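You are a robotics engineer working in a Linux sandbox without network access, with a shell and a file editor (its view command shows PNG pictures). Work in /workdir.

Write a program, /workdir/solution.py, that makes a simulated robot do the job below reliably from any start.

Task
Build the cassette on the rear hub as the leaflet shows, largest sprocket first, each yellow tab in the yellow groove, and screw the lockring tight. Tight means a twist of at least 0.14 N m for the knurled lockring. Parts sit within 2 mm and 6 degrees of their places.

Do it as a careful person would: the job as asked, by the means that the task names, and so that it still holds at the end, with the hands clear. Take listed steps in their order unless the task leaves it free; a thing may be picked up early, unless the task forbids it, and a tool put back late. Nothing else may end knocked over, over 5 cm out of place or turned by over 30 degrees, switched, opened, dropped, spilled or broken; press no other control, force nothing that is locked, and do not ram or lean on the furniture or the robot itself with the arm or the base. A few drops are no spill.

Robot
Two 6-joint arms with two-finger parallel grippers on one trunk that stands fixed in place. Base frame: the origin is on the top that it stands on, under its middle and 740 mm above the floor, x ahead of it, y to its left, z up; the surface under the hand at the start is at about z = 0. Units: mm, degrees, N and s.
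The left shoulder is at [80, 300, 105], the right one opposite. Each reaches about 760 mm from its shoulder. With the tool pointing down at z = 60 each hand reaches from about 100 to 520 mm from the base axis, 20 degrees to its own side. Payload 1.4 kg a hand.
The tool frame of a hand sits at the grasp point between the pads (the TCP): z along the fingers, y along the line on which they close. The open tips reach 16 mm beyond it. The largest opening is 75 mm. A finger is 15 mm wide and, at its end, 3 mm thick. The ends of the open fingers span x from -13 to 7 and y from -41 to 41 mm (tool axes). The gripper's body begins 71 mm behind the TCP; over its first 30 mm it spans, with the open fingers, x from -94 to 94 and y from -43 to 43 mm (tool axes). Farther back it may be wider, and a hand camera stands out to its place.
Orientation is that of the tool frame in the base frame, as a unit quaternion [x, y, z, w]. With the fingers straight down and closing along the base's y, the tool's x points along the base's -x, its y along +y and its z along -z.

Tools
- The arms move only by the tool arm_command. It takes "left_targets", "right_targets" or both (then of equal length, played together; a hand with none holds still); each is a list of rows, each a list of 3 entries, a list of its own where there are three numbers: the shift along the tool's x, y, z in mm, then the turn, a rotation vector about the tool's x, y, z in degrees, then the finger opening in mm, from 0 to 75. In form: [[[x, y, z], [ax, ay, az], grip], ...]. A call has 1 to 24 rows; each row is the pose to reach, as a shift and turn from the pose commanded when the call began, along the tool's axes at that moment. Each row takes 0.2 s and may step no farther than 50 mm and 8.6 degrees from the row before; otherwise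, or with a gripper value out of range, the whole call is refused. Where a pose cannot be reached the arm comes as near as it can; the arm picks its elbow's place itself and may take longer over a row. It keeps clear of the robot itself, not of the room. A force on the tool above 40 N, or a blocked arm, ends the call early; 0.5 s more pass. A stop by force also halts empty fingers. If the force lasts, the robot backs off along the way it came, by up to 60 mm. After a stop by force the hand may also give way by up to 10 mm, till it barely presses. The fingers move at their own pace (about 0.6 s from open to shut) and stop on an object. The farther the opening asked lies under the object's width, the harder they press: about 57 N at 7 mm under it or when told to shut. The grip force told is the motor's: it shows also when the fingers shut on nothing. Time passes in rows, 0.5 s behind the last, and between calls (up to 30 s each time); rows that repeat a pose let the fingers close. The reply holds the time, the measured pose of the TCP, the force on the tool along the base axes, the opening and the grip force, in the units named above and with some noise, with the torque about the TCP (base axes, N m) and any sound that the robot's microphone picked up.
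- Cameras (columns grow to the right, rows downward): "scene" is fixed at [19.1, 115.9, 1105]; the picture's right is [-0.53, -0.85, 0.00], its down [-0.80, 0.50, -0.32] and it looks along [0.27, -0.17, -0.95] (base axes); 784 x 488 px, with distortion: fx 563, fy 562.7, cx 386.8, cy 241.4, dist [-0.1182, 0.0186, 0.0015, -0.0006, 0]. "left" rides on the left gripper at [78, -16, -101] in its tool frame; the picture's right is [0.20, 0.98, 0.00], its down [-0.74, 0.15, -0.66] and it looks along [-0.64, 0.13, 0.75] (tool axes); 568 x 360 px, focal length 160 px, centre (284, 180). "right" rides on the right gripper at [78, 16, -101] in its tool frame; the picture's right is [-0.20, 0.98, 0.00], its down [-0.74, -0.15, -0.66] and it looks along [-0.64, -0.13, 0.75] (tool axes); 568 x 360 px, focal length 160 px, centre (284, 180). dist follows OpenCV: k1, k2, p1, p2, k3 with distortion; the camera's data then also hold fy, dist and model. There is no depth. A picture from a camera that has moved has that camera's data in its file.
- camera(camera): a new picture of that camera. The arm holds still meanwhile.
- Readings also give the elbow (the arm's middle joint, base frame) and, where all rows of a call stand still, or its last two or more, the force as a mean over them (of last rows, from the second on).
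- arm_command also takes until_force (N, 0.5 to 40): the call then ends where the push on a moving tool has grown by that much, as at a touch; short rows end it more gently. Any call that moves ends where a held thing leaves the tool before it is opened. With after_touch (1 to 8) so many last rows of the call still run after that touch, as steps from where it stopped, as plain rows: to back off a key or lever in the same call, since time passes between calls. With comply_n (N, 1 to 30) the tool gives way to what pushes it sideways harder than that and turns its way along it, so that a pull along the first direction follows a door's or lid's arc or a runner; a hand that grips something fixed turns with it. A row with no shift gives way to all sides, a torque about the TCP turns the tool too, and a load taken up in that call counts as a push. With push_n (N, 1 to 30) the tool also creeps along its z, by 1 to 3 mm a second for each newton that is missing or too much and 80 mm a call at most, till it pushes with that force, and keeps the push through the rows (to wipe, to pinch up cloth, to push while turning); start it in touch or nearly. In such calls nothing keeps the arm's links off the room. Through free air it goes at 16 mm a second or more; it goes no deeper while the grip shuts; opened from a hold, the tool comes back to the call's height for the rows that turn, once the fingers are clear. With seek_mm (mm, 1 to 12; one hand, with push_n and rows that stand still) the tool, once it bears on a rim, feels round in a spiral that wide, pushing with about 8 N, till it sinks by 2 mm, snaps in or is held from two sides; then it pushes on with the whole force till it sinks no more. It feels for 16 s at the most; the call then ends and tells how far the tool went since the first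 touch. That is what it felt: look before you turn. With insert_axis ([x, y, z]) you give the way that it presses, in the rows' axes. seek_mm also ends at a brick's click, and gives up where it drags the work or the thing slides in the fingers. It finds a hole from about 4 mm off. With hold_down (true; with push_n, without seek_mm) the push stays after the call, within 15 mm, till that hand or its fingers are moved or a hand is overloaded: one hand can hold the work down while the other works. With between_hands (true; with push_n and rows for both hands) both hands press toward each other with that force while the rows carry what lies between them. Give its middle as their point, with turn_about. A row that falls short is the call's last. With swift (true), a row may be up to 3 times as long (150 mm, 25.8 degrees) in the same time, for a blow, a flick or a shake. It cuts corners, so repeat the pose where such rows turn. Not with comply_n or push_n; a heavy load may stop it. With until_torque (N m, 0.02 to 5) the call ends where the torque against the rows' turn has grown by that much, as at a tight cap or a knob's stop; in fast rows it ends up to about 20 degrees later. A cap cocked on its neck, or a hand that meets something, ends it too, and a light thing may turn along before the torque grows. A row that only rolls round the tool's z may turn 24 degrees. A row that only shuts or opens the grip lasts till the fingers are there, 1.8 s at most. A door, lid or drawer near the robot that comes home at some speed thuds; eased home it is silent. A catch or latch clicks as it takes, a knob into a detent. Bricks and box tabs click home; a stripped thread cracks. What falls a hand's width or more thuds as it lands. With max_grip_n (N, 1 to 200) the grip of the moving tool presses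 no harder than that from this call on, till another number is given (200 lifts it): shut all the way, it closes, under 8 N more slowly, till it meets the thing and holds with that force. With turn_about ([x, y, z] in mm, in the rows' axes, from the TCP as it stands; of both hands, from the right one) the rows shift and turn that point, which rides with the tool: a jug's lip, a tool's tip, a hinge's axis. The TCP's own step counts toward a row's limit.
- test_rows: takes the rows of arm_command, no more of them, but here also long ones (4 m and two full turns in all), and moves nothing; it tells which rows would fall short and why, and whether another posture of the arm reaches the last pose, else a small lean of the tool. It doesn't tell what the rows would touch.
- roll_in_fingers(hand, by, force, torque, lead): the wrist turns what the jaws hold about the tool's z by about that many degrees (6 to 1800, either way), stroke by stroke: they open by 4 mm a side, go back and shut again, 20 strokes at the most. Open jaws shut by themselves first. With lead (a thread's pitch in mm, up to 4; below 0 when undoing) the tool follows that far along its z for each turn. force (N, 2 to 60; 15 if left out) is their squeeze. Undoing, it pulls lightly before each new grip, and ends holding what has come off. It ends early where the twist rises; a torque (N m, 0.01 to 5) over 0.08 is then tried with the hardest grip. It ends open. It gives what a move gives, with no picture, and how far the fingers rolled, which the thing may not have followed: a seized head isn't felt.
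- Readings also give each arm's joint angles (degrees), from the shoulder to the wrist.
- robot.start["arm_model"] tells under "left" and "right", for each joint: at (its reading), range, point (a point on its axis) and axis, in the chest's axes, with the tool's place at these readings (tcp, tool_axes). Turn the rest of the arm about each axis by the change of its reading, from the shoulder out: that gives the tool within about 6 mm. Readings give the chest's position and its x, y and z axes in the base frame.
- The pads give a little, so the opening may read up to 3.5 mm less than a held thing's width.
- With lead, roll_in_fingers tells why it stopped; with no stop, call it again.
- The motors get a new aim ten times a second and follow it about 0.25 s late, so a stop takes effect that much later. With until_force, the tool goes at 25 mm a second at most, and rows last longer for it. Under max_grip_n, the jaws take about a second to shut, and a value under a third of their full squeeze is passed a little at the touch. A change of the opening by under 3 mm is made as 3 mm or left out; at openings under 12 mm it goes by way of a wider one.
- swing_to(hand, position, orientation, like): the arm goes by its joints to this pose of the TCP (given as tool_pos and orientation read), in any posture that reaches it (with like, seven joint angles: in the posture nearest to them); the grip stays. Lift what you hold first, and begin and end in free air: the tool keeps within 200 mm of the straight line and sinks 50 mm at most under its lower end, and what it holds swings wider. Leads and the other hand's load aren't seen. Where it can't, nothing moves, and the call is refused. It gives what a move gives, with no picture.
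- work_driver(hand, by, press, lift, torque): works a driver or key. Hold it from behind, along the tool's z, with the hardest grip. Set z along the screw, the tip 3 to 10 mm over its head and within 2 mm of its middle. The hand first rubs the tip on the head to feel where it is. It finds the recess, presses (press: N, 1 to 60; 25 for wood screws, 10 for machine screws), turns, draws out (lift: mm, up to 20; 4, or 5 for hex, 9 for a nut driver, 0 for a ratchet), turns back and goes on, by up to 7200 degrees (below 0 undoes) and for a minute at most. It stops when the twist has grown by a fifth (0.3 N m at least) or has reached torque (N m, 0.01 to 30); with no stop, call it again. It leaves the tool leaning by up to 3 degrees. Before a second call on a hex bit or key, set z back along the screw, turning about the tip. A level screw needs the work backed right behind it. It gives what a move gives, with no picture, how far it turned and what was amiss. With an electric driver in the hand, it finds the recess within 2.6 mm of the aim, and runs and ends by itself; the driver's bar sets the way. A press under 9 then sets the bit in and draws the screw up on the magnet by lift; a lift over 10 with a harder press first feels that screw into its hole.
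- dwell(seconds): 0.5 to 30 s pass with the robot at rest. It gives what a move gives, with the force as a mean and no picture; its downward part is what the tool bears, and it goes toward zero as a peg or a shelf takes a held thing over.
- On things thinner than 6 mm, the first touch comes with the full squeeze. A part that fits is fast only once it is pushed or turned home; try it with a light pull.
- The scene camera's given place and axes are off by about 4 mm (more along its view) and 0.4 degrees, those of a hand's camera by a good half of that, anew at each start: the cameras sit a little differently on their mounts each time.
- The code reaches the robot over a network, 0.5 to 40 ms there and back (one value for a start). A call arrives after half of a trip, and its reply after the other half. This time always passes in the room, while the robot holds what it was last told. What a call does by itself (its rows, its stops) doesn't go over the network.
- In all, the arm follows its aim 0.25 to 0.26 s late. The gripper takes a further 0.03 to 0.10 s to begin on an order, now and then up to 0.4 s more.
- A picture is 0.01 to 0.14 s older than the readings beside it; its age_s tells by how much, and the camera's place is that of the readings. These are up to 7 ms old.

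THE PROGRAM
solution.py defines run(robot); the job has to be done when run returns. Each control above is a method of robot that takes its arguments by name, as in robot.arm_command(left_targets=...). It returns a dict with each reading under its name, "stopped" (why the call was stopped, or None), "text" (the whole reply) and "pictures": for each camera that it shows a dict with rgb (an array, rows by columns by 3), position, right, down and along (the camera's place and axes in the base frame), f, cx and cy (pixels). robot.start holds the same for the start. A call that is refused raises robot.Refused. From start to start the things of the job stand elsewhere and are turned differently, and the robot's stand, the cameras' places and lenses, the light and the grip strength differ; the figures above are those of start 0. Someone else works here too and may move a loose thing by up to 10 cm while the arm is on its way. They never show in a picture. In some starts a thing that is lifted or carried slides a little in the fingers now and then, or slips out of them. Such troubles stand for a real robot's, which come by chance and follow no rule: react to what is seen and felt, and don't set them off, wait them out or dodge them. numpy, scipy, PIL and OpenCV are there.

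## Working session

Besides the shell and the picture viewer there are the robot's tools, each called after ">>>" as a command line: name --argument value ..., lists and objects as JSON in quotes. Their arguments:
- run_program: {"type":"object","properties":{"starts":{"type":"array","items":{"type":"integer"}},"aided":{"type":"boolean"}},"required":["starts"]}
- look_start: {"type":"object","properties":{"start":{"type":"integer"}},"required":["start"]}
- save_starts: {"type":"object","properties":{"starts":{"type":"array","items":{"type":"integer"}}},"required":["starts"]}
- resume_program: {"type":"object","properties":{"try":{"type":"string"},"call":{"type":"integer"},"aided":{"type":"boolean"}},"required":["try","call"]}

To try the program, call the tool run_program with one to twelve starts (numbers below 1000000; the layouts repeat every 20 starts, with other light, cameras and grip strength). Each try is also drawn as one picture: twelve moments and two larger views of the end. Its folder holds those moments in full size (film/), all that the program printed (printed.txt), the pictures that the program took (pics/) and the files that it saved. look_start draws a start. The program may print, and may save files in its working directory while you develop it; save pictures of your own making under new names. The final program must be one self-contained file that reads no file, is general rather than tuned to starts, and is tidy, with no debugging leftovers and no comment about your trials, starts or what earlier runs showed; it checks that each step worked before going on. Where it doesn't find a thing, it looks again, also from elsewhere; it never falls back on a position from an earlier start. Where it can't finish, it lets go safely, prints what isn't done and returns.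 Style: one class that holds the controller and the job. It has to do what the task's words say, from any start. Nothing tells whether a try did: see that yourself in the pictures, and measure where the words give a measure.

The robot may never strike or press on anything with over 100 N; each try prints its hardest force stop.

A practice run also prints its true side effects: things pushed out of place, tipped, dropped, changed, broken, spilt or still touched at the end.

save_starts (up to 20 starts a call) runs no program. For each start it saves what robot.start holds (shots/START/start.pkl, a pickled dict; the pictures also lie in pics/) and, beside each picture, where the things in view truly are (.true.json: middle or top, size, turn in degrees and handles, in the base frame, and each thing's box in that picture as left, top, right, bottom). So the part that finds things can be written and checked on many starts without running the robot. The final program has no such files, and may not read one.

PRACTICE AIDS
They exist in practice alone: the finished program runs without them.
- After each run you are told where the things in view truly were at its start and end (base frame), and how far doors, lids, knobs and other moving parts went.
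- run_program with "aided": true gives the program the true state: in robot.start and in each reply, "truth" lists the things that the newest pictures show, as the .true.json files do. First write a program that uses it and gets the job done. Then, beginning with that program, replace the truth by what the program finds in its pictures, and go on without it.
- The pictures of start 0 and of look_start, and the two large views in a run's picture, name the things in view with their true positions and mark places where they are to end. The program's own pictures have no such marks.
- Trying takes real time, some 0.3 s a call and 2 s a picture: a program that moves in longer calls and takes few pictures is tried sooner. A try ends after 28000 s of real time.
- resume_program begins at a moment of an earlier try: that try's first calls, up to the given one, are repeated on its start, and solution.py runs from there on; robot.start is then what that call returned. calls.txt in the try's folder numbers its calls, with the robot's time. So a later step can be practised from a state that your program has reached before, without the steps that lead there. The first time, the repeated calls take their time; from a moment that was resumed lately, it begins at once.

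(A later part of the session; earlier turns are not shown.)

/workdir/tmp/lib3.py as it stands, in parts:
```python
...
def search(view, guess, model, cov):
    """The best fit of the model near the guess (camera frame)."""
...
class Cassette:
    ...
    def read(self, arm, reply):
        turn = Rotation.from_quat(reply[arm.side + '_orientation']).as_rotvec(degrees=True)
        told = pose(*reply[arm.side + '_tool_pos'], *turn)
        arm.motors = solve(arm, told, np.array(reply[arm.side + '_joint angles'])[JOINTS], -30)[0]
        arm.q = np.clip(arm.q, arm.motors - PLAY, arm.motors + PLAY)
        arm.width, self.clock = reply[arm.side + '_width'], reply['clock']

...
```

>>> run_program --starts '[0,13,2,4,18,1,5,8]' --aided true

```text
start 0: the program ran to its end; ended at 565 s after 290 calls; force stops 0; side effects: none; picture: runs/059_start0/film.png
truly, at the start (base frame, mm): twenty eight tooth sprocket middle [425.0, 185.0, 17.0], turned -82.0 degrees; cassette spacer middle [226.0, 94.0, 17.0], turned -90.0 degrees; twenty six tooth sprocket middle [428.0, -448.0, 17.0], turned -104.0 degrees; cassette spacer middle [226.0, 19.0, 17.0], turned -90.0 degrees; twenty four tooth sprocket middle [435.0, 40.0, 17.0], turned -85.0 degrees; cassette spacer middle [226.0, -56.0, 17.0], turned -90.0 degrees; twenty two tooth sprocket middle [438.0, -310.0, 17.0], turned -73.0 degrees; cassette spacer middle [226.0, -131.0, 17.0], turned -90.0 degrees; twenty tooth sprocket middle [285.0, 200.0, 17.0], turned -99.0 degrees; cassette spacer middle [226.0, -206.0, 17.0], turned -90.0 degrees; eighteen tooth sprocket middle [295.0, -465.0, 17.0], turned -78.0 degrees; cassette spacer middle [226.0, -281.0, 17.0], turned -90.0 degrees; sixteen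 tooth sprocket middle [310.0, 85.0, 17.0], turned -96.0 degrees; cassette spacer middle [226.0, -356.0, 17.0], turned -90.0 degrees; fourteen tooth sprocket middle [320.0, -358.0, 17.0], turned -106.0 degrees; twelve tooth sprocket middle [320.0, -8.0, 18.0], turned -80.0 degrees
truly, at the end (base frame, mm): twenty eight tooth sprocket middle [350.0, -130.0, 106.0], turned -90.0 degrees; cassette spacer middle [226.0, 94.0, 17.0], turned -90.0 degrees; twenty six tooth sprocket middle [428.0, -448.0, 17.0], turned -104.0 degrees; cassette spacer middle [226.0, 19.0, 17.0], turned -90.0 degrees; twenty four tooth sprocket middle [435.0, 40.0, 17.0], turned -85.0 degrees; cassette spacer middle [226.0, -56.0, 17.0], turned -90.0 degrees; twenty two tooth sprocket middle [438.0, -310.0, 17.0], turned -73.0 degrees; cassette spacer middle [226.0, -131.0, 17.0], turned -90.0 degrees; twenty tooth sprocket middle [285.0, 200.0, 17.0], turned -99.0 degrees; cassette spacer middle [226.0, -206.0, 17.0], turned -90.0 degrees; eighteen tooth sprocket middle [350.0, -130.0, 108.0], turned -90.0 degrees; cassette spacer middle [226.0, -281.0, 17.0], turned -90.0 degrees; sixteen tooth sprocket middle [310.0, 85.0, 17.0], turned -96.0 degrees; cassette spacer middle [226.0, -356.0, 17.0], turned -90.0 degrees; fourteen tooth sprocket middle [320.0, -358.0, 17.0], turned -106.0 degrees; twelve tooth sprocket middle [320.0, -7.0, 18.0], turned -80.0 degrees
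 RuntimeError('too many calls')
                      ^^^^^^^^^^^^^^^^^^^^^^^^^^^^^^^^^^^^
RuntimeError: too many calls

start 13: the program ran to its end; ended at 544 s after 290 calls; force stops 0; side effects: none; picture: runs/059_start13/film.png
truly, at the start (base frame, mm): twenty eight tooth sprocket middle [375.0, 135.0, 17.0], turned -82.0 degrees; cassette spacer middle [176.0, 44.0, 17.0], turned -90.0 degrees; twenty six tooth sprocket middle [378.0, -498.0, 17.0], turned -104.0 degrees; cassette spacer middle [176.0, -31.0, 17.0], turned -90.0 degrees; twenty four tooth sprocket middle [385.0, -10.0, 17.0], turned -85.0 degrees; cassette spacer middle [176.0, -106.0, 17.0], turned -90.0 degrees; twenty two tooth sprocket middle [388.0, -360.0, 17.0], turned -73.0 degrees; twenty tooth sprocket middle [235.0, 150.0, 17.0], turned -99.0 degrees; eighteen tooth sprocket middle [245.0, -515.0, 17.0], turned -78.0 degrees; cassette spacer middle [176.0, -331.0, 17.0], turned -90.0 degrees; sixteen tooth sprocket middle [260.0, 35.0, 17.0], turned -96.0 degrees; cassette spacer middle [176.0, -406.0, 17.0], turned -90.0 degrees; fourteen tooth sprocket middle [270.0, -408.0, 17.0], turned -106.0 degrees; twelve tooth sprocket middle [270.0, -58.0, 18.0], turned -80.0 degrees; knurled lockring middle [241.0, -278.0, 15.0], turned -83.0 degrees; rear hub middle [300.0, -180.0, 79.0], turned -90.0 degrees
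truly, at the end (base frame, mm): twenty eight tooth sprocket middle [375.0, 135.0, 17.0], turned -82.0 degrees; cassette spacer middle [176.0, 44.0, 17.0], turned -90.0 degrees; twenty six tooth sprocket middle [300.0, -180.0, 106.0], turned -90.0 degrees; cassette spacer middle [176.0, -31.0, 17.0], turned -90.0 degrees; twenty four tooth sprocket middle [385.0, -10.0, 17.0], turned -85.0 degrees; cassette spacer middle [176.0, -106.0, 17.0], turned -90.0 degrees; twenty two tooth sprocket middle [388.0, -360.0, 17.0], turned -73.0 degrees; cassette spacer middle [176.0, -181.0, 17.0], turned -90.0 degrees; twenty tooth sprocket middle [300.0, -180.0, 108.0], turned -90.0 degrees; cassette spacer middle [176.0, -256.0, 17.0], turned -90.0 degrees; eighteen tooth sprocket middle [245.0, -515.0, 17.0], turned -78.0 degrees; cassette spacer middle [176.0, -331.0, 17.0], turned -90.0 degrees; sixteen tooth sprocket middle [260.0, 35.0, 17.0], turned -96.0 degrees; cassette spacer middle [176.0, -406.0, 17.0], turned -90.0 degrees; fourteen tooth sprocket middle [270.0, -408.0, 17.0], turned -106.0 degrees; twelve tooth sprocket middle [270.0, -58.0, 18.0], turned -80.0 degrees
 RuntimeError('too many calls')
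                      ^^^^^^^^^^^^^^^^^^^^^^^^^^^^^^^^^^^^
RuntimeError: too many calls

start 2: the program ran to its end; ended at 485 s after 290 calls; force stops 0; side effects: none; picture: runs/059_start2/film.png
truly, at the start (base frame, mm): twenty eight tooth sprocket middle [425.0, 335.0, 17.0], turned -82.0 degrees; cassette spacer middle [226.0, 244.0, 17.0], turned -90.0 degrees; twenty six tooth sprocket middle [428.0, -298.0, 17.0], turned -104.0 degrees; cassette spacer middle [226.0, 169.0, 17.0], turned -90.0 degrees; twenty four tooth sprocket middle [435.0, 190.0, 17.0], turned -85.0 degrees; cassette spacer middle [226.0, 94.0, 17.0], turned -90.0 degrees; twenty two tooth sprocket middle [438.0, -160.0, 17.0], turned -73.0 degrees; cassette spacer middle [226.0, 19.0, 17.0], turned -90.0 degrees; twenty tooth sprocket middle [285.0, 350.0, 17.0], turned -99.0 degrees; cassette spacer middle [226.0, -56.0, 17.0], turned -90.0 degrees; eighteen tooth sprocket middle [295.0, -315.0, 17.0], turned -78.0 degrees; cassette spacer middle [226.0, -131.0, 17.0], turned -90.0 degrees; sixteen tooth sprocket middle [310.0, 235.0, 17.0], turned -96.0 degrees; cassette spacer middle [226.0, -206.0, 17.0], turned -90.0 degrees; fourteen tooth sprocket middle [320.0, -208.0, 17.0], turned -106.0 degrees; twelve tooth sprocket middle [320.0, 142.0, 18.0], turned -80.0 degrees
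truly, at the end (base frame, mm): twenty eight tooth sprocket middle [425.0, 335.0, 17.0], turned -82.0 degrees; cassette spacer middle [226.0, 244.0, 17.0], turned -90.0 degrees; twenty six tooth sprocket middle [428.0, -298.0, 17.0], turned -104.0 degrees; cassette spacer middle [226.0, 169.0, 17.0], turned -90.0 degrees; twenty four tooth sprocket middle [350.0, 20.0, 106.0], turned -90.0 degrees; cassette spacer middle [226.0, 94.0, 17.0], turned -90.0 degrees; twenty two tooth sprocket middle [350.0, 20.0, 109.0], turned -90.0 degrees; cassette spacer middle [226.0, 19.0, 17.0], turned -90.0 degrees; twenty tooth sprocket middle [350.0, 20.0, 111.0], turned -90.0 degrees; cassette spacer middle [226.0, -56.0, 17.0], turned -90.0 degrees; eighteen tooth sprocket middle [350.0, 20.0, 108.0], turned -90.0 degrees; cassette spacer middle [226.0, -131.0, 17.0], turned -90.0 degrees; sixteen tooth sprocket middle [310.0, 235.0, 17.0], turned -96.0 degrees; cassette spacer middle [226.0, -206.0, 17.0], turned -90.0 degrees; fourteen tooth sprocket middle [320.0, -208.0, 17.0], turned -106.0 degrees; twelve tooth sprocket middle [320.0, 142.0, 18.0], turned -80.0 degrees
 RuntimeError('too many calls')
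                      ^^^^^^^^^^^^^^^^^^^^^^^^^^^^^^^^^^^^
RuntimeError: too many calls

start 4: the program ran to its end; ended at 585 s after 290 calls; force stops 0; side effects: none; picture: runs/059_start4/film.png
truly, at the start (base frame, mm): twenty eight tooth sprocket middle [375.0, 285.0, 17.0], turned -82.0 degrees; cassette spacer middle [176.0, 194.0, 17.0], turned -90.0 degrees; twenty six tooth sprocket middle [378.0, -348.0, 17.0], turned -104.0 degrees; cassette spacer middle [176.0, 119.0, 17.0], turned -90.0 degrees; twenty four tooth sprocket middle [385.0, 140.0, 17.0], turned -85.0 degrees; cassette spacer middle [176.0, 44.0, 17.0], turned -90.0 degrees; twenty two tooth sprocket middle [388.0, -210.0, 17.0], turned -73.0 degrees; cassette spacer middle [176.0, -31.0, 17.0], turned -90.0 degrees; twenty tooth sprocket middle [235.0, 300.0, 17.0], turned -99.0 degrees; cassette spacer middle [176.0, -106.0, 17.0], turned -90.0 degrees; eighteen tooth sprocket middle [245.0, -365.0, 17.0], turned -78.0 degrees; cassette spacer middle [176.0, -181.0, 17.0], turned -90.0 degrees; sixteen tooth sprocket middle [260.0, 185.0, 17.0], turned -96.0 degrees; cassette spacer middle [176.0, -256.0, 17.0], turned -90.0 degrees; fourteen tooth sprocket middle [270.0, -258.0, 17.0], turned -106.0 degrees; twelve tooth sprocket middle [270.0, 92.0, 18.0], turned -80.0 degrees
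truly, at the end (base frame, mm): twenty eight tooth sprocket middle [375.0, 285.0, 17.0], turned -82.0 degrees; cassette spacer middle [176.0, 194.0, 17.0], turned -90.0 degrees; twenty six tooth sprocket middle [300.0, -30.0, 106.0], turned -90.0 degrees; cassette spacer middle [176.0, 119.0, 17.0], turned -90.0 degrees; twenty four tooth sprocket middle [385.0, 140.0, 17.0], turned -85.0 degrees; cassette spacer middle [176.0, 44.0, 17.0], turned -90.0 degrees; twenty two tooth sprocket middle [388.0, -210.0, 17.0], turned -73.0 degrees; cassette spacer middle [176.0, -31.0, 17.0], turned -90.0 degrees; twenty tooth sprocket middle [300.0, -30.0, 108.0], turned -90.0 degrees; cassette spacer middle [176.0, -106.0, 17.0], turned -90.0 degrees; cassette spacer middle [176.0, -181.0, 17.0], turned -90.0 degrees; sixteen tooth sprocket middle [260.0, 185.0, 17.0], turned -96.0 degrees; cassette spacer middle [176.0, -256.0, 17.0], turned -90.0 degrees; twelve tooth sprocket middle [270.0, 92.0, 18.0], turned -80.0 degrees; knurled lockring middle [239.0, -132.0, 15.0], turned 48.0 degrees; rear hub middle [300.0, -30.0, 79.0], turned -90.0 degrees
 RuntimeError('too many calls')
                      ^^^^^^^^^^^^^^^^^^^^^^^^^^^^^^^^^^^^
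RuntimeError: too many calls

start 18: the program ran to its end; ended at 562 s after 290 calls; force stops 0; side effects: none; picture: runs/059_start18/film.png
truly, at the start (base frame, mm): twenty eight tooth sprocket middle [375.0, 285.0, 17.0], turned -82.0 degrees; cassette spacer middle [176.0, 194.0, 17.0], turned -90.0 degrees; twenty six tooth sprocket middle [378.0, -348.0, 17.0], turned -104.0 degrees; cassette spacer middle [176.0, 119.0, 17.0], turned -90.0 degrees; twenty four tooth sprocket middle [385.0, 140.0, 17.0], turned -85.0 degrees; cassette spacer middle [176.0, 44.0, 17.0], turned -90.0 degrees; twenty two tooth sprocket middle [388.0, -210.0, 17.0], turned -73.0 degrees; cassette spacer middle [176.0, -31.0, 17.0], turned -90.0 degrees; twenty tooth sprocket middle [235.0, 300.0, 17.0], turned -99.0 degrees; cassette spacer middle [176.0, -106.0, 17.0], turned -90.0 degrees; eighteen tooth sprocket middle [245.0, -365.0, 17.0], turned -78.0 degrees; cassette spacer middle [176.0, -181.0, 17.0], turned -90.0 degrees; sixteen tooth sprocket middle [260.0, 185.0, 17.0], turned -96.0 degrees; cassette spacer middle [176.0, -256.0, 17.0], turned -90.0 degrees; fourteen tooth sprocket middle [270.0, -258.0, 17.0], turned -106.0 degrees; twelve tooth sprocket middle [270.0, 92.0, 18.0], turned -80.0 degrees
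truly, at the end (base frame, mm): twenty eight tooth sprocket middle [300.0, -30.0, 106.0], turned -90.0 degrees; twenty six tooth sprocket middle [378.0, -348.0, 17.0], turned -104.0 degrees; cassette spacer middle [176.0, 119.0, 17.0], turned -90.0 degrees; twenty four tooth sprocket middle [385.0, 140.0, 17.0], turned -85.0 degrees; cassette spacer middle [176.0, 44.0, 17.0], turned -90.0 degrees; twenty two tooth sprocket middle [388.0, -210.0, 17.0], turned -73.0 degrees; cassette spacer middle [176.0, -31.0, 17.0], turned -90.0 degrees; twenty tooth sprocket middle [235.0, 300.0, 17.0], turned -99.0 degrees; cassette spacer middle [176.0, -106.0, 17.0], turned -90.0 degrees; eighteen tooth sprocket middle [300.0, -30.0, 108.0], turned -90.0 degrees; cassette spacer middle [176.0, -181.0, 17.0], turned -90.0 degrees; sixteen tooth sprocket middle [260.0, 185.0, 17.0], turned -96.0 degrees; cassette spacer middle [176.0, -256.0, 17.0], turned -90.0 degrees; fourteen tooth sprocket middle [270.0, -258.0, 17.0], turned -106.0 degrees; twelve tooth sprocket middle [270.0, 93.0, 18.0], turned -80.0 degrees; knurled lockring middle [239.0, -131.0, 15.0], turned 16.0 degrees
 RuntimeError('too many calls')
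                      ^^^^^^^^^^^^^^^^^^^^^^^^^^^^^^^^^^^^
RuntimeError: too many calls

start 1: the program ran to its end; ended at 578 s after 290 calls; force stops 0; side effects: none; picture: runs/059_start1/film.png
truly, at the start (base frame, mm): twenty eight tooth sprocket middle [425.0, 285.0, 17.0], turned -82.0 degrees; cassette spacer middle [226.0, 194.0, 17.0], turned -90.0 degrees; twenty six tooth sprocket middle [428.0, -348.0, 17.0], turned -104.0 degrees; cassette spacer middle [226.0, 119.0, 17.0], turned -90.0 degrees; twenty four tooth sprocket middle [435.0, 140.0, 17.0], turned -85.0 degrees; cassette spacer middle [226.0, 44.0, 17.0], turned -90.0 degrees; twenty two tooth sprocket middle [438.0, -210.0, 17.0], turned -73.0 degrees; cassette spacer middle [226.0, -31.0, 17.0], turned -90.0 degrees; twenty tooth sprocket middle [285.0, 300.0, 17.0], turned -99.0 degrees; cassette spacer middle [226.0, -106.0, 17.0], turned -90.0 degrees; eighteen tooth sprocket middle [295.0, -365.0, 17.0], turned -78.0 degrees; cassette spacer middle [226.0, -181.0, 17.0], turned -90.0 degrees; sixteen tooth sprocket middle [310.0, 185.0, 17.0], turned -96.0 degrees; cassette spacer middle [226.0, -256.0, 17.0], turned -90.0 degrees; fourteen tooth sprocket middle [320.0, -258.0, 17.0], turned -106.0 degrees; twelve tooth sprocket middle [320.0, 92.0, 18.0], turned -80.0 degrees
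truly, at the end (base frame, mm): twenty eight tooth sprocket middle [425.0, 285.0, 17.0], turned -82.0 degrees; cassette spacer middle [226.0, 194.0, 17.0], turned -90.0 degrees; twenty six tooth sprocket middle [350.0, -30.0, 106.0], turned -90.0 degrees; cassette spacer middle [226.0, 119.0, 17.0], turned -90.0 degrees; twenty four tooth sprocket middle [435.0, 140.0, 17.0], turned -85.0 degrees; cassette spacer middle [226.0, 44.0, 17.0], turned -90.0 degrees; twenty two tooth sprocket middle [438.0, -210.0, 17.0], turned -73.0 degrees; cassette spacer middle [226.0, -31.0, 17.0], turned -90.0 degrees; twenty tooth sprocket middle [350.0, -30.0, 108.0], turned -90.0 degrees; cassette spacer middle [226.0, -106.0, 17.0], turned -90.0 degrees; eighteen tooth sprocket middle [295.0, -365.0, 17.0], turned -78.0 degrees; cassette spacer middle [226.0, -181.0, 17.0], turned -90.0 degrees; sixteen tooth sprocket middle [310.0, 185.0, 17.0], turned -96.0 degrees; cassette spacer middle [226.0, -256.0, 17.0], turned -90.0 degrees; fourteen tooth sprocket middle [320.0, -258.0, 17.0], turned -106.0 degrees; twelve tooth sprocket middle [320.0, 92.0, 18.0], turned -80.0 degrees
 RuntimeError('too many calls')
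                      ^^^^^^^^^^^^^^^^^^^^^^^^^^^^^^^^^^^^
RuntimeError: too many calls

start 5: the program ran to its end; ended at 426 s after 290 calls; force stops 0; side effects: none; picture: runs/059_start5/film.png
truly, at the start (base frame, mm): twenty eight tooth sprocket middle [425.0, 235.0, 17.0], turned -82.0 degrees; cassette spacer middle [226.0, 144.0, 17.0], turned -90.0 degrees; twenty six tooth sprocket middle [428.0, -398.0, 17.0], turned -104.0 degrees; cassette spacer middle [226.0, 69.0, 17.0], turned -90.0 degrees; twenty four tooth sprocket middle [435.0, 90.0, 17.0], turned -85.0 degrees; cassette spacer middle [226.0, -6.0, 17.0], turned -90.0 degrees; twenty two tooth sprocket middle [438.0, -260.0, 17.0], turned -73.0 degrees; cassette spacer middle [226.0, -81.0, 17.0], turned -90.0 degrees; twenty tooth sprocket middle [285.0, 250.0, 17.0], turned -99.0 degrees; cassette spacer middle [226.0, -156.0, 17.0], turned -90.0 degrees; eighteen tooth sprocket middle [295.0, -415.0, 17.0], turned -78.0 degrees; cassette spacer middle [226.0, -231.0, 17.0], turned -90.0 degrees; sixteen tooth sprocket middle [310.0, 135.0, 17.0], turned -96.0 degrees; cassette spacer middle [226.0, -306.0, 17.0], turned -90.0 degrees; fourteen tooth sprocket middle [320.0, -308.0, 17.0], turned -106.0 degrees; twelve tooth sprocket middle [320.0, 42.0, 18.0], turned -80.0 degrees
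truly, at the end (base frame, mm): twenty eight tooth sprocket middle [425.0, 235.0, 17.0], turned -82.0 degrees; cassette spacer middle [226.0, 144.0, 17.0], turned -90.0 degrees; twenty six tooth sprocket middle [428.0, -398.0, 17.0], turned -104.0 degrees; cassette spacer middle [226.0, 69.0, 17.0], turned -90.0 degrees; twenty four tooth sprocket middle [351.0, -80.0, 106.0], turned -90.0 degrees; cassette spacer middle [226.0, -6.0, 17.0], turned -90.0 degrees; twenty two tooth sprocket middle [351.0, -80.0, 109.0], turned -90.0 degrees; cassette spacer middle [226.0, -81.0, 17.0], turned -90.0 degrees; twenty tooth sprocket middle [351.0, -80.0, 111.0], turned -90.0 degrees; cassette spacer middle [226.0, -156.0, 17.0], turned -90.0 degrees; eighteen tooth sprocket middle [351.0, -80.0, 108.0], turned -90.0 degrees; cassette spacer middle [226.0, -231.0, 17.0], turned -90.0 degrees; sixteen tooth sprocket middle [310.0, 135.0, 17.0], turned -96.0 degrees; cassette spacer middle [226.0, -306.0, 17.0], turned -90.0 degrees; fourteen tooth sprocket middle [320.0, -308.0, 17.0], turned -106.0 degrees; twelve tooth sprocket middle [320.0, 42.0, 18.0], turned -80.0 degrees
 RuntimeError('too many calls')
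                      ^^^^^^^^^^^^^^^^^^^^^^^^^^^^^^^^^^^^
RuntimeError: too many calls

start 8: the program ran to its end; ended at 533 s after 290 calls; force stops 0; side effects: none; picture: runs/059_start8/film.png
truly, at the start (base frame, mm): twenty eight tooth sprocket middle [425.0, 185.0, 17.0], turned -82.0 degrees; cassette spacer middle [226.0, 94.0, 17.0], turned -90.0 degrees; twenty six tooth sprocket middle [428.0, -448.0, 17.0], turned -104.0 degrees; cassette spacer middle [226.0, 19.0, 17.0], turned -90.0 degrees; twenty four tooth sprocket middle [435.0, 40.0, 17.0], turned -85.0 degrees; cassette spacer middle [226.0, -56.0, 17.0], turned -90.0 degrees; twenty two tooth sprocket middle [438.0, -310.0, 17.0], turned -73.0 degrees; cassette spacer middle [226.0, -131.0, 17.0], turned -90.0 degrees; twenty tooth sprocket middle [285.0, 200.0, 17.0], turned -99.0 degrees; cassette spacer middle [226.0, -206.0, 17.0], turned -90.0 degrees; eighteen tooth sprocket middle [295.0, -465.0, 17.0], turned -78.0 degrees; cassette spacer middle [226.0, -281.0, 17.0], turned -90.0 degrees; sixteen tooth sprocket middle [310.0, 85.0, 17.0], turned -96.0 degrees; cassette spacer middle [226.0, -356.0, 17.0], turned -90.0 degrees; fourteen tooth sprocket middle [320.0, -358.0, 17.0], turned -106.0 degrees; twelve tooth sprocket middle [320.0, -8.0, 18.0], turned -80.0 degrees
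truly, at the end (base frame, mm): twenty eight tooth sprocket middle [425.0, 185.0, 17.0], turned -82.0 degrees; twenty six tooth sprocket middle [428.0, -448.0, 17.0], turned -104.0 degrees; cassette spacer middle [226.0, 19.0, 17.0], turned -90.0 degrees; twenty four tooth sprocket middle [350.0, -130.0, 106.0], turned -90.0 degrees; cassette spacer middle [226.0, -56.0, 17.0], turned -90.0 degrees; twenty two tooth sprocket middle [438.0, -310.0, 17.0], turned -73.0 degrees; cassette spacer middle [226.0, -131.0, 17.0], turned -90.0 degrees; twenty tooth sprocket middle [285.0, 200.0, 17.0], turned -99.0 degrees; cassette spacer middle [226.0, -206.0, 17.0], turned -90.0 degrees; eighteen tooth sprocket middle [350.0, -130.0, 108.0], turned -90.0 degrees; cassette spacer middle [226.0, -281.0, 17.0], turned -90.0 degrees; sixteen tooth sprocket middle [310.0, 85.0, 17.0], turned -96.0 degrees; cassette spacer middle [226.0, -356.0, 17.0], turned -90.0 degrees; fourteen tooth sprocket middle [320.0, -358.0, 17.0], turned -106.0 degrees; twelve tooth sprocket middle [320.0, -7.0, 18.0], turned -80.0 degrees; knurled lockring middle [315.0, -274.0, 15.0], turned 150.0 degrees
 RuntimeError('too many calls')
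                      ^^^^^^^^^^^^^^^^^^^^^^^^^^^^^^^^^^^^
RuntimeError: too many calls
```

```bash
cd /workdir; for k in 0 13 2 4 18 1 5 8; do echo "== $k"; sed -e 's/ level [^;]*;//g' -e 's/ g [^;]*;//g' runs/059_start$k/log.txt | grep -v "^  File\|^    \|Traceback\|RuntimeError" | cut -c1-520; done
```

```text
== 0
#29 28 l32,20; hooked -0.4 0.2 1.3 -0.3 7.5 -0.7 p2.3;
JAM t12; rel 15 0.80 -0.2 
ok
#62 18 r14,-60; hooked -0.2 -0.1 0.9 -0.6 7.2 -0.3 p1.6;
JAM t11; rel 23 0.06 -0.9 TRUE [([350.0, -130.0, 138.0], -90.0, 10)] want 107.8
 other 0.45 0.1 -0.4 -2.2 8.0 4.0 0.4; rel 24 0.09 -1.3 TRUE [([350.0, -130.0, 138.0], -90.0, 10)] want 107.8
 other 0.64 0.3 -0.6 -1.0 10.4 1.9 0.1;#99 18 tamp r lean14 low-80 yaw0 hangs True 0.3 -0.6 -1.0 10.4 1.9 0.1 [([350.0, -130.0, 138.0], -90.0, 10)]; tamped -3.9 1.0 -7.1 0.9 1.0 -0.0; rel 27 0.23 0.2 
 other 0.32 1.6 -4.6 -0.9 21.1 -3.5 16.3; rel 28 0.17 -1.0 
 other 0.31 -1.3 5.8 -1.2 -25.4 -6.9 -26.6; rel 29 0.16 -0.8 
 other 0.31 -0.7 -6.4 -2.5 16.3 -5.4 29.8; rel 30 0.19 -0.6 
 other 0.41 -0.1 7.6 -1.7 -24.2 -10.2 -39.3; askew 0.43 0.2 6.8 -0.6 -24.7 -9.0 -37.8 t26 hub 341.4 -136.4 140.9 [([350.0, -130.0, 108.0], -90.0, 0)];345 s: trouble with the 18-tooth sprocket: it was not found.
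 rel 51 0.16 -0.3 
 other 0.26 -2.8 2.4 -0.6 -10.2 -10.8 -12.9; rel 52 0.16 -0.6 
 other 0.35 1.9 -11.0 -0.4 25.7 -11.9 41.1; rel 53 0.19 -0.6 
 other 0.40 -0.3 7.7 -2.2 -23.4 -10.4 -40.3; askew 0.44 -3.8 1.2 -3.2 -12.6 -11.6 -5.6 t17 hub 340.6 -136.5 140.9 [([350.0, -130.0, 108.0], -90.0, 0)];519 s: trouble with the 18-tooth sprocket: it was not found.
 rel 74 0.18 -0.5 
 other 0.30 -0.6 5.8 -0.3 -25.6 -6.2 -25.1; rel 75 0.16 -0.9 
 other 0.42 2.1 -10.7 0.3 25.4 -12.2 40.3; rel 76 0.20 -1.2 
== 13
#28 26 r14,-60; hooked -0.7 -0.0 1.1 -0.0 5.4 0.0 p1.1;
JAM t13; rel 20 0.94 0.2 
ok
#87 20 r14,-20; hooked -0.2 0.0 0.9 -0.2 7.3 -0.2 p1.7;
JAM t11; rel 29 0.27 -0.4 
 other 0.34 -1.2 -3.6 -5.6 10.4 -12.4 16.2; rel 30 0.25 -0.3 
 other 0.38 -2.9 3.4 -6.1 -9.0 -15.6 -15.8; rel 31 0.27 -0.4 
 other 0.46 -3.0 -1.8 -5.9 12.3 -12.0 11.3; rel 32 0.25 -0.7 
 other 0.38 0.3 -10.8 -0.1 32.6 6.5 -20.3; askew 0.46 12.6 -22.8 -15.3 47.1 20.4 10.7 t51 hub 310.3 -184.1 140.8 [([300.0, -180.0, 108.0], -90.0, 0)];#143 20 salvage r slope 25 home 247.4 149.6 take 0.2 0.7 -0.7 true [('300.0 -180.0 108.0', -90.0, 0)]; rel 38 0.23 -0.2 
 other 0.37 -3.0 3.1 -5.6 -9.3 -16.9 -15.4; rel 39 0.27 -0.4 
 other 0.46 -2.4 -1.1 -5.6 12.0 -11.2 11.5; rel 40 0.25 -0.7 
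 other 0.47 0.4 9.0 -0.6 -33.9 -17.4 -48.5; askew 0.45 6.8 25.0 -10.6 -41.9 7.9 5.9 t43 hub 310.5 -183.7 140.7 [([300.0, -180.0, 108.0], -90.0, 0)];#174 20 salvage l slope 35 home 247.4 149.6 take 0.4 -0.7 -0.6 true [('300.0 -180.0 108.0', -90.0, 0)]; rel 46 0.26 -0.6 
 other 0.37 -2.0 2.8 -3.8 -9.1 -16.5 -15.7; rel 47 0.27 -0.4 
 other 0.46 -3.3 -2.0 -6.4 12.4 -11.8 11.6; rel 48 0.27 -0.7 
 other 0.52 0.5 8.5 -2.3 -32.3 -13.2 -49.3; askew 0.45 7.1 -23.3 -13.9 48.2 -12.7 44.7 t48 hub 310.8 -184.4 140.8 [([300.0, -180.0, 108.0], -90.0, 0)];#207 20 salvage r slope 25 home 247.4 149.6 take 0.5 0.6 -0.6 true [('300.0 -180.0 108.0', -90.0, 0)]; rel 54 0.23 -0.6 
 other 0.33 -0.3 7.1 -0.7 -22.5 -11.5 -25.6; rel 55 0.27 -0.4 
 other 0.46 -2.8 -1.5 -6.1 11.6 -11.4 11.5; rel 56 0.22 -0.7 
 other 0.56 -0.0 8.1 -1.7 -30.9 -14.0 -49.8; askew 0.46 15.0 -16.3 -14.5 42.2 -4.7 90.5 t38 hub 310.9 -184.2 140.8 [([300.0, -180.0, 108.0], -90.0, 0)];#237 20 salvage r slope 25 home 247.4 149.6 take 0.3 0.9 -0.4 true [('300.0 -180.0 108.0', -90.0, 0)]; rel 62 0.23 -0.3 
 other 0.29 -0.1 5.4 0.1 -29.0 -9.9 -26.6; rel 63 0.27 -0.4 
 other 0.46 -2.8 -1.5 -6.1 11.7 -11.3 11.9; rel 64 0.24 -0.7 
 other 0.54 -0.9 9.1 -0.4 -33.2 -16.5 -49.6; askew 0.46 15.5 -14.2 -15.4 41.2 0.0 89.7 t37 hub 311.1 -183.9 140.8 [([300.0, -180.0, 108.0], -90.0, 0)];#267 20 salvage r slope 25 home 247.4 149.6 take 0.3 0.9 -0.3 true [('300.0 -180.0 108.0', -90.0, 0)]; rel 70 0.25 -0.7 
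 other 0.39 -3.0 2.9 -6.3 -9.9 -16.2 -15.6; rel 71 0.28 -0.4 
== 2
#40 24 l14,20; hooked -7.6 -1.6 3.1 2.6 8.2 0.4 p2.1; hooked -0.3 -0.2 1.2 0.2 7.2 0.0 p2.3;
JAM t11; rel 21 0.96 -0.5 
ok
#88 18 r14,-20; hooked -0.4 0.0 1.1 0.4 7.3 -0.4 p1.5;
JAM t11; rel 29 0.41 -0.3 
 other 0.44 1.3 -6.1 -1.3 31.4 -8.6 36.7;ok
#127 22 r14,-20; hooked -0.5 0.5 0.7 -0.3 5.3 -0.2 p0.8;
JAM t11; rel 37 0.70 1.0 
ok
#171 20 l14,-60; hooked -0.3 -1.0 0.2 -0.4 7.0 0.3 p1.6;
JAM t12; rel 46 0.27 0.4 
 other 0.41 -3.3 -4.6 0.8 15.1 -2.2 15.4; rel 47 0.45 1.3 
 other 0.45 0.2 -0.1 -15.6 -9.1 -3.7 -20.2; rel 48 0.20 1.0 
 other 0.34 -0.6 -0.3 -6.5 -1.9 -18.6 -0.6; rel 49 0.39 0.0 
 other 0.41 3.3 4.9 -15.1 0.6 -1.2 6.9; askew 0.47 -3.3 4.7 -6.8 1.8 -25.3 -4.2 t25 hub 346.9 15.3 140.9 [([350.0, 20.0, 111.0], -90.0, 0)];#220 20 salvage l slope 45 home 286.0 346.6 take 0.9 0.2 -0.4 true [('350.0 20.0 111.0', -90.0, 0)]; rel 55 0.39 1.3 
 other 0.39 -0.9 -0.0 -14.7 -7.9 -3.9 -21.7; rel 56 0.20 3.0 
 other 0.32 1.5 1.1 -5.7 0.4 -15.3 -0.2; rel 57 0.38 0.1 
== 4
#40 26 r14,-20; hooked -0.6 0.4 1.1 0.1 7.9 -0.3 p2.0;
JAM t13; rel 18 0.84 -0.1 
ok
#79 20 l14,20; hooked -0.3 -0.5 0.9 0.5 7.0 0.3 p1.7;
JAM t11; rel 26 0.26 -0.9 
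 other 0.36 -2.1 -0.6 -4.3 -18.0 -13.3 -11.7; rel 27 0.23 -0.8 
 other 0.39 -1.8 -3.8 -1.0 7.5 -19.7 3.8; rel 28 0.21 -0.2 
 other 0.33 -0.6 -7.8 -1.8 28.6 -14.2 35.9; rel 29 0.26 -1.0 
 other 0.36 0.1 -0.6 -6.2 -10.1 -13.0 -13.8; askew 0.38 11.7 22.8 -11.6 -43.1 17.8 13.8 t46 hub 289.4 -31.7 140.9 [([300.0, -30.0, 108.0], -90.0, 0)];381 s: trouble with the 20-tooth sprocket: it was not found.
 rel 50 0.25 -0.6 
 other 0.40 -2.9 0.6 -2.9 -2.7 -20.9 -4.9; rel 51 0.21 -0.8 
 other 0.28 1.9 -1.8 -3.0 16.4 -1.3 50.5; rel 52 0.26 -1.0 
 other 0.34 -0.8 0.2 -6.8 -10.0 -14.4 -14.3; askew 0.39 -4.6 3.5 -1.1 -23.4 -25.7 3.8 t35 hub 288.6 -31.9 141.0 [([300.0, -30.0, 108.0], -90.0, 0)];567 s: trouble with the 20-tooth sprocket: it was not found.
 rel 73 0.24 -0.4 
== 18
#32 28 l14,20; hooked -0.4 0.2 0.7 -0.8 6.8 0.1 p1.4;
JAM t11; rel 16 0.93 -0.6 
ok
#62 18 r14,60; hooked -0.2 0.1 1.1 0.1 7.6 -0.6 p1.8;
JAM t11; rel 24 0.23 -0.0 
 other 0.32 1.0 0.6 0.8 -6.4 0.9 -18.6; rel 25 0.17 -0.5 
 other 0.31 0.3 7.0 -3.0 -32.7 -8.9 -24.7; rel 26 0.15 -1.2 
 other 0.37 0.7 -8.0 0.1 23.4 -11.2 40.1; rel 27 0.19 -0.5 
 other 0.42 -4.7 2.7 -13.0 -4.5 -3.3 -8.7; askew 0.48 -3.5 1.3 -1.7 -6.5 -16.8 -8.0 t18 hub 305.8 -25.9 140.9 [([300.0, -30.0, 108.0], -90.0, 0)];#108 18 salvage l slope 25 home 258.4 -362.6 take 0.9 -0.4 -0.3 true [('300.0 -30.0 108.0', -90.0, 0)]; rel 33 0.18 -0.2 
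 other 0.31 -3.8 -3.3 -2.3 9.5 -14.7 9.4; rel 34 0.14 -1.1 
 other 0.42 0.4 -8.5 -0.7 23.3 -11.6 40.8; rel 35 0.18 0.3 
 other 0.44 -3.0 1.0 -2.4 -9.9 -15.1 -11.2; askew 0.49 -3.4 1.1 -1.2 -6.9 -17.4 -10.3 t19 hub 305.5 -25.2 140.9 [([300.0, -30.0, 108.0], -90.0, 0)];#138 18 salvage l slope 25 home 374.8 290.8 take 0.9 -0.4 -0.3 true [('300.0 -30.0 108.0', -90.0, 0)]; rel 41 0.18 -0.3 
 other 0.31 -3.9 -2.5 -2.3 11.1 -14.4 7.7; rel 42 0.15 -0.9 
 other 0.39 1.1 -8.4 -0.2 23.7 -10.4 38.6; rel 43 0.19 -1.0 
 other 0.35 -2.3 0.6 -2.1 -10.8 -14.0 -11.0; askew 0.47 -2.7 0.9 -0.4 -8.1 -17.2 -9.3 t19 hub 305.6 -24.9 140.9 [([300.0, -30.0, 108.0], -90.0, 0)];#168 18 tamp r lean14 low150 yaw0 hangs True -2.7 0.9 -0.4 -8.1 -17.2 -9.3 [([300.0, -30.0, 108.0], -90.0, 0)]; tamped -5.3 -1.7 -8.7 -1.3 1.2 0.5; rel 46 0.19 -0.9 
 other 0.27 1.4 0.3 2.4 5.6 1.2 18.2; rel 47 0.16 -0.0 
 other 0.31 -3.8 -3.0 -2.9 14.2 -16.0 7.7; rel 48 0.15 -1.2 
 other 0.35 0.5 -8.2 -0.8 23.2 -10.9 39.8; rel 49 0.21 -0.7 
 other 0.44 -2.1 0.1 -1.6 -10.0 -14.7 -10.7; askew 0.47 -1.7 -0.6 -2.6 -1.8 -16.5 -7.7 t17 hub 305.7 -24.6 140.9 [([300.0, -30.0, 108.0], -90.0, 0)];#192 18 tamp r lean14 low170 yaw0 hangs True -1.7 -0.6 -2.6 -1.8 -16.5 -7.7 [([300.0, -30.0, 108.0], -90.0, 0)]; tamped -4.5 -0.9 -10.3 -1.3 1.4 0.3; rel 52 0.17 -1.0 
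 other 0.25 -1.7 -6.9 -0.0 24.4 -5.2 29.9; rel 53 0.17 -0.4 
 other 0.30 -2.9 0.1 -1.2 6.7 -14.0 -1.2; rel 54 0.16 -1.6 
 other 0.30 -3.0 -1.4 -2.3 6.2 -14.5 9.9; rel 55 0.19 -0.4 
 other 0.44 -1.7 0.2 -1.6 -10.6 -13.8 -10.5; askew 0.48 -2.5 0.1 -0.6 -2.8 -13.9 -11.6 t14 hub 305.8 -24.4 141.0 [([300.0, -30.0, 108.0], -90.0, 0)];#221 18 tamp r lean14 low163 yaw0 hangs True -2.5 0.1 -0.6 -2.8 -13.9 -11.6 [([300.0, -30.0, 108.0], -90.0, 0)]; tamped -5.1 -0.8 -7.4 -1.0 1.3 0.0; rel 58 0.18 -0.9 
 other 0.28 4.7 -7.1 -0.3 33.0 12.5 44.6; rel 59 0.16 -0.4 
 other 0.29 -2.3 -7.0 -3.8 22.5 -8.3 18.5; rel 60 0.14 -1.2 
 other 0.37 0.7 -7.5 -0.0 23.1 -10.9 40.5; rel 61 0.21 -0.4 
 other 0.46 -2.3 0.4 -1.9 -10.6 -14.6 -10.4; askew 0.47 -3.3 0.6 -1.4 -8.5 -18.1 -10.8 t20 hub 306.0 -24.1 141.0 [([300.0, -30.0, 108.0], -90.0, 0)];#248 18 salvage r slope 25 home 374.8 290.8 take 0.9 -0.1 -0.3 true [('300.0 -30.0 108.0', -90.0, 0)]; rel 67 0.18 -0.4 
 other 0.30 -3.2 -3.0 -1.5 8.8 -14.4 8.0; rel 68 0.14 -1.2 
 other 0.42 0.9 -8.1 -0.3 23.9 -10.9 39.2; rel 69 0.23 -0.9 
== 1
#40 26 r14,-20; hooked -1.0 0.5 0.5 -0.0 5.3 -0.3 p0.7;
JAM t12; rel 19 0.90 -0.2 
ok
#85 20 l16,20; hooked -0.3 -0.4 0.9 0.1 6.8 -0.0 p1.5;
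JAM t13; rel 27 0.29 -0.7 
 other 0.28 3.8 8.1 -1.4 -33.0 12.1 -46.3; rel 28 0.33 -0.7 
 other 0.56 -3.5 0.2 -4.2 -2.4 -18.8 -5.4; rel 29 0.28 -0.4 
 other 0.37 -0.4 -7.1 -1.8 28.3 -14.7 38.0; rel 30 0.27 -1.0 
 other 0.28 -1.1 0.4 -6.7 -12.9 -16.8 -12.2; askew 0.44 -4.8 1.8 -6.0 -5.5 -18.6 -3.7 t20 hub 350.7 -30.7 140.8 [([350.0, -30.0, 108.0], -90.0, 0)];388 s: trouble with the 20-tooth sprocket: it was not found.
 rel 51 0.33 -0.9 
 other 0.53 -2.5 0.7 -4.3 -3.8 -18.1 -4.6;#207 20 tamp r lean14 low166 yaw0 hangs True -2.5 0.7 -4.3 -3.8 -18.1 -4.6 [([350.0, -30.0, 108.0], -90.0, 0)]; tamped -5.7 0.5 -10.1 -1.1 1.9 0.4; rel 54 0.31 -0.5 
 other 0.41 -1.2 0.8 -2.5 11.0 -19.1 12.8; rel 55 0.34 -1.4 
 other 0.49 0.2 0.8 -3.6 -5.4 -16.1 -7.0; rel 56 0.29 -0.3 
 other 0.39 -2.4 -3.7 -1.1 18.9 -18.3 21.3; rel 57 0.27 -0.7 
== 5
#36 24 l24,20; hooked -8.3 -1.2 1.8 0.7 6.1 0.4 p0.6; hooked -8.1 -0.8 1.9 0.5 6.2 0.5 p0.7; hooked -0.6 0.2 -0.2 0.0 5.5 -0.0 p0.7;
JAM t13; rel 27 0.91 -0.3 
ok
#119 18 r14,-60; hooked -7.8 -0.9 2.0 -0.7 6.9 -0.2 p1.1; hooked -0.4 -0.5 0.3 -0.9 6.1 -0.0 p0.9;
JAM t11; rel 38 0.38 -0.5 
 other 0.33 0.5 0.0 -31.7 -0.6 -0.7 0.4; rel 39 0.37 -0.9 
 other 0.41 0.9 -0.0 -31.0 0.2 -1.9 -0.5; rel 40 0.37 -0.4 
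 other 0.40 1.2 -7.2 -2.0 30.2 -10.2 40.1; rel 41 0.39 -0.8 
 other 0.39 0.3 -0.7 -7.3 -16.2 -7.7 -26.4; askew 0.49 1.1 0.9 -6.1 -18.3 -14.9 -22.7 t23 hub 343.8 -85.5 140.9 [([350.0, -80.0, 108.0], -90.0, 0)];#182 18 tamp r lean14 low118 yaw-0 hangs False 1.1 0.9 -6.1 -18.3 -14.9 -22.7 [([350.0, -80.0, 108.0], -90.0, 0)]; rel 44 0.43 -0.6 
 other 0.36 -2.0 1.9 1.3 -17.3 -10.3 0.1;ok
#193 22 r14,-60; hooked -0.2 -0.2 0.7 -0.1 7.4 -0.1 p1.7;
JAM t12; rel 52 0.63 -0.3 
 other 0.60 0.3 -0.4 -30.3 -0.2 0.2 0.2;ok
#226 20 l24,20; hooked -0.1 0.4 -0.2 -0.5 5.9 -0.1 p1.1;
JAM t13; rel 64 0.34 0.2 
 other 0.27 -2.5 1.6 2.4 1.0 -4.4 -17.6; rel 65 0.28 -0.2 
 other 0.39 1.4 1.5 -5.4 -12.8 -9.8 -9.6; rel 66 0.30 2.8 
== 8
#60 24 r24,100; hooked -0.0 0.3 0.7 -0.6 6.6 0.2 p1.2;
JAM t11; rel 24 0.89 -0.8 
ok
#104 18 r14,60; hooked -0.3 0.6 0.9 0.4 7.0 -0.6 p1.6;
JAM t12; rel 32 0.37 -0.9 
 other 0.47 -0.6 -1.0 -9.4 -10.4 -12.6 -14.1; rel 33 0.35 -1.4 
 other 0.56 -3.6 0.9 -4.5 -9.9 -19.3 -2.1; rel 34 0.37 -0.2 
 other 0.45 2.4 -7.4 -1.7 26.9 -15.5 38.7; rel 35 0.40 -0.9 
 other 0.44 0.2 6.2 -1.8 -30.4 -9.2 -39.2; askew 0.53 -5.4 -1.1 -2.3 0.9 -31.2 -9.8 t31 hub 349.1 -128.4 140.7 [([350.0, -130.0, 108.0], -90.0, 0)];#151 18 salvage l slope 25 home 432.3 42.9 take 0.8 -0.2 -0.5 true [('350.0 -130.0 108.0', -90.0, 0)]; rel 41 0.34 -1.2 
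 other 0.55 -3.4 0.1 -2.9 -5.8 -21.7 -3.4; rel 42 0.34 -0.1 
 other 0.44 -2.8 -0.3 -3.0 8.4 -15.0 13.5; rel 43 0.40 -1.1 
 other 0.45 0.5 6.4 -2.9 -32.1 -9.9 -39.3; askew 0.54 -2.5 0.4 -2.3 -7.8 -20.8 -3.6 t22 hub 349.6 -128.8 140.7 [([350.0, -130.0, 108.0], -90.0, 0)];#182 18 tamp r lean14 low158 yaw0 hangs True -2.5 0.4 -2.3 -7.8 -20.8 -3.6 [([350.0, -130.0, 108.0], -90.0, 0)]; tamped -4.5 -1.5 -7.6 -1.2 1.3 -0.0; rel 46 0.37 -0.5 
 other 0.39 3.8 -7.9 -1.3 34.5 11.5 43.5; rel 47 0.34 -1.2 
 other 0.54 -2.8 -0.2 -2.5 -5.5 -21.5 -3.0;#199 18 tamp r lean14 low164 yaw0 hangs True -2.8 -0.2 -2.5 -5.5 -21.5 -3.0 [([350.0, -130.0, 108.0], -90.0, 0)]; tamped -5.3 0.3 -9.0 -0.5 1.7 0.2; rel 50 0.38 -0.6 
 other 0.46 -1.4 0.8 -9.1 11.7 -12.1 12.8; rel 51 0.34 -1.0 
 other 0.54 -2.9 -0.0 -3.0 -5.4 -21.1 -3.2;#214 18 tamp r lean14 low164 yaw0 hangs True -2.9 -0.0 -3.0 -5.4 -21.1 -3.2 [([350.0, -130.0, 108.0], -90.0, 0)]; tamped -6.2 -1.0 -9.0 -0.7 1.8 0.1; rel 54 0.35 -0.6 
 other 0.42 3.7 -6.8 -1.8 38.7 9.4 44.2; rel 55 0.34 -1.3 
 other 0.54 -3.3 -0.1 -3.1 -4.9 -22.2 -4.2; rel 56 0.34 -0.5 
 other 0.45 -1.5 -4.2 -2.2 22.2 -12.5 28.7; rel 57 0.43 -1.0 
 other 0.49 -0.9 6.3 -2.4 -27.9 -11.7 -40.4; askew 0.54 -4.2 -0.2 -4.5 -5.0 -21.8 -4.8 t23 hub 350.4 -129.2 140.8 [([350.0, -130.0, 108.0], -90.0, 0)];#240 18 salvage r slope 25 home 297.2 -463.8 take 0.9 -0.3 -0.4 true [('350.0 -130.0 108.0', -90.0, 0)]; rel 63 0.35 -1.2 
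 other 0.58 -3.3 1.1 -4.5 -9.9 -18.3 -1.7; rel 64 0.35 -0.6 
 other 0.47 -2.2 -0.9 -2.8 12.1 -13.9 12.8; rel 65 0.39 -1.0 
```

```bash
cd /workdir && cat > tmp/rs.py <<'E'
import re,glob,numpy as np
from collections import defaultdict
R=defaultdict(list)
for f in sorted(glob.glob('runs/05[46]_start*/log.txt')):
    t=open(f).read()
    for seg in re.split(r'(?=#\d+ \w\w [lr]\d)',t)[1:]:
        name=seg.split()[1]; m=re.search(r'( bare)? rel \d+ ([\d.-]+) ([\d.-]+) (TRUE[^\n]*)?\n( other ([\d.]+))?',seg)
        if m and (not m[4] or '[]' in m[4]): R[name].append((float(m[2]),float(m[6] or 0),f[5:17],bool(m[1]),len(re.findall(' rel ',seg))))
for k,v in sorted(R.items()): print(k,len(v),'med %.2f'%np.median([x[0] for x in v]),sorted(v)[:4],'multi',[x for x in v if x[4]>1])
E
python tmp/rs.py
```

```text
12 18 med 0.72 [(0.67, 0.0, '054_start107', False, 1), (0.67, 0.0, '054_start118', False, 1), (0.67, 0.0, '056_start120', False, 1), (0.67, 0.0, '056_start124', False, 1)] multi []
14 18 med 0.64 [(0.53, 0.42, '054_start107', False, 1), (0.53, 0.43, '056_start129', False, 1), (0.56, 0.44, '056_start120', False, 1), (0.6, 0.46, '054_start109', False, 1)] multi []
16 18 med 0.59 [(0.46, 0.37, '056_start124', False, 1), (0.47, 0.4, '056_start137', False, 1), (0.48, 0.38, '056_start121', False, 1), (0.49, 0.38, '054_start104', False, 1)] multi []
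18 19 med 0.74 [(0.56, 0.42, '054_start107', False, 1), (0.6, 0.49, '056_start120', False, 1), (0.61, 0.5, '056_start121', False, 1), (0.62, 0.47, '056_start129', False, 1)] multi []
20 20 med 0.76 [(0.63, 0.44, '056_start121', False, 1), (0.66, 0.0, '056_start124', False, 1), (0.67, 0.0, '054_start104', False, 1), (0.68, 0.0, '054_start113', False, 1)] multi []
22 20 med 0.72 [(0.6, 0.37, '054_start107', False, 1), (0.61, 0.47, '054_start113', False, 1), (0.62, 0.45, '054_start100', False, 1), (0.63, 0.45, '056_start120', False, 1)] multi []
24 20 med 0.74 [(0.6, 0.44, '056_start121', False, 1), (0.7, 0.0, '054_start102', False, 1), (0.7, 0.0, '056_start124', False, 1), (0.71, 0.0, '054_start109', False, 1)] multi []
26 20 med 0.74 [(0.57, 0.39, '054_start107', False, 1), (0.6, 0.42, '054_start113', False, 1), (0.61, 0.45, '054_start100', False, 1), (0.61, 0.46, '056_start120', False, 1)] multi []
28 21 med 0.86 [(0.74, 0.0, '054_start113', False, 1), (0.78, 0.0, '054_start102', False, 1), (0.81, 0.0, '056_start120', False, 1), (0.82, 0.0, '054_start107', False, 1)] multi []
lo 18 med 0.96 [(0.73, 0.0, '056_start125', False, 1), (0.91, 0.0, '056_start129', False, 1), (0.91, 0.0, '056_start133', False, 1), (0.93, 0.0, '056_start123', False, 1)] multi []
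sp 138 med 0.98 [(0.73, 0.0, '054_start107', False, 1), (0.77, 0.0, '056_start120', False, 1), (0.79, 0.0, '056_start125', False, 1), (0.84, 0.0, '054_start107', False, 1)] multi [(1.0, 0.0, '054_start101', False, 3), (0.99, 0.0, '054_start102', False, 3), (1.0, 0.0, '054_start103', False, 37), (0.98, 0.0, '054_start109', False, 3)]
```

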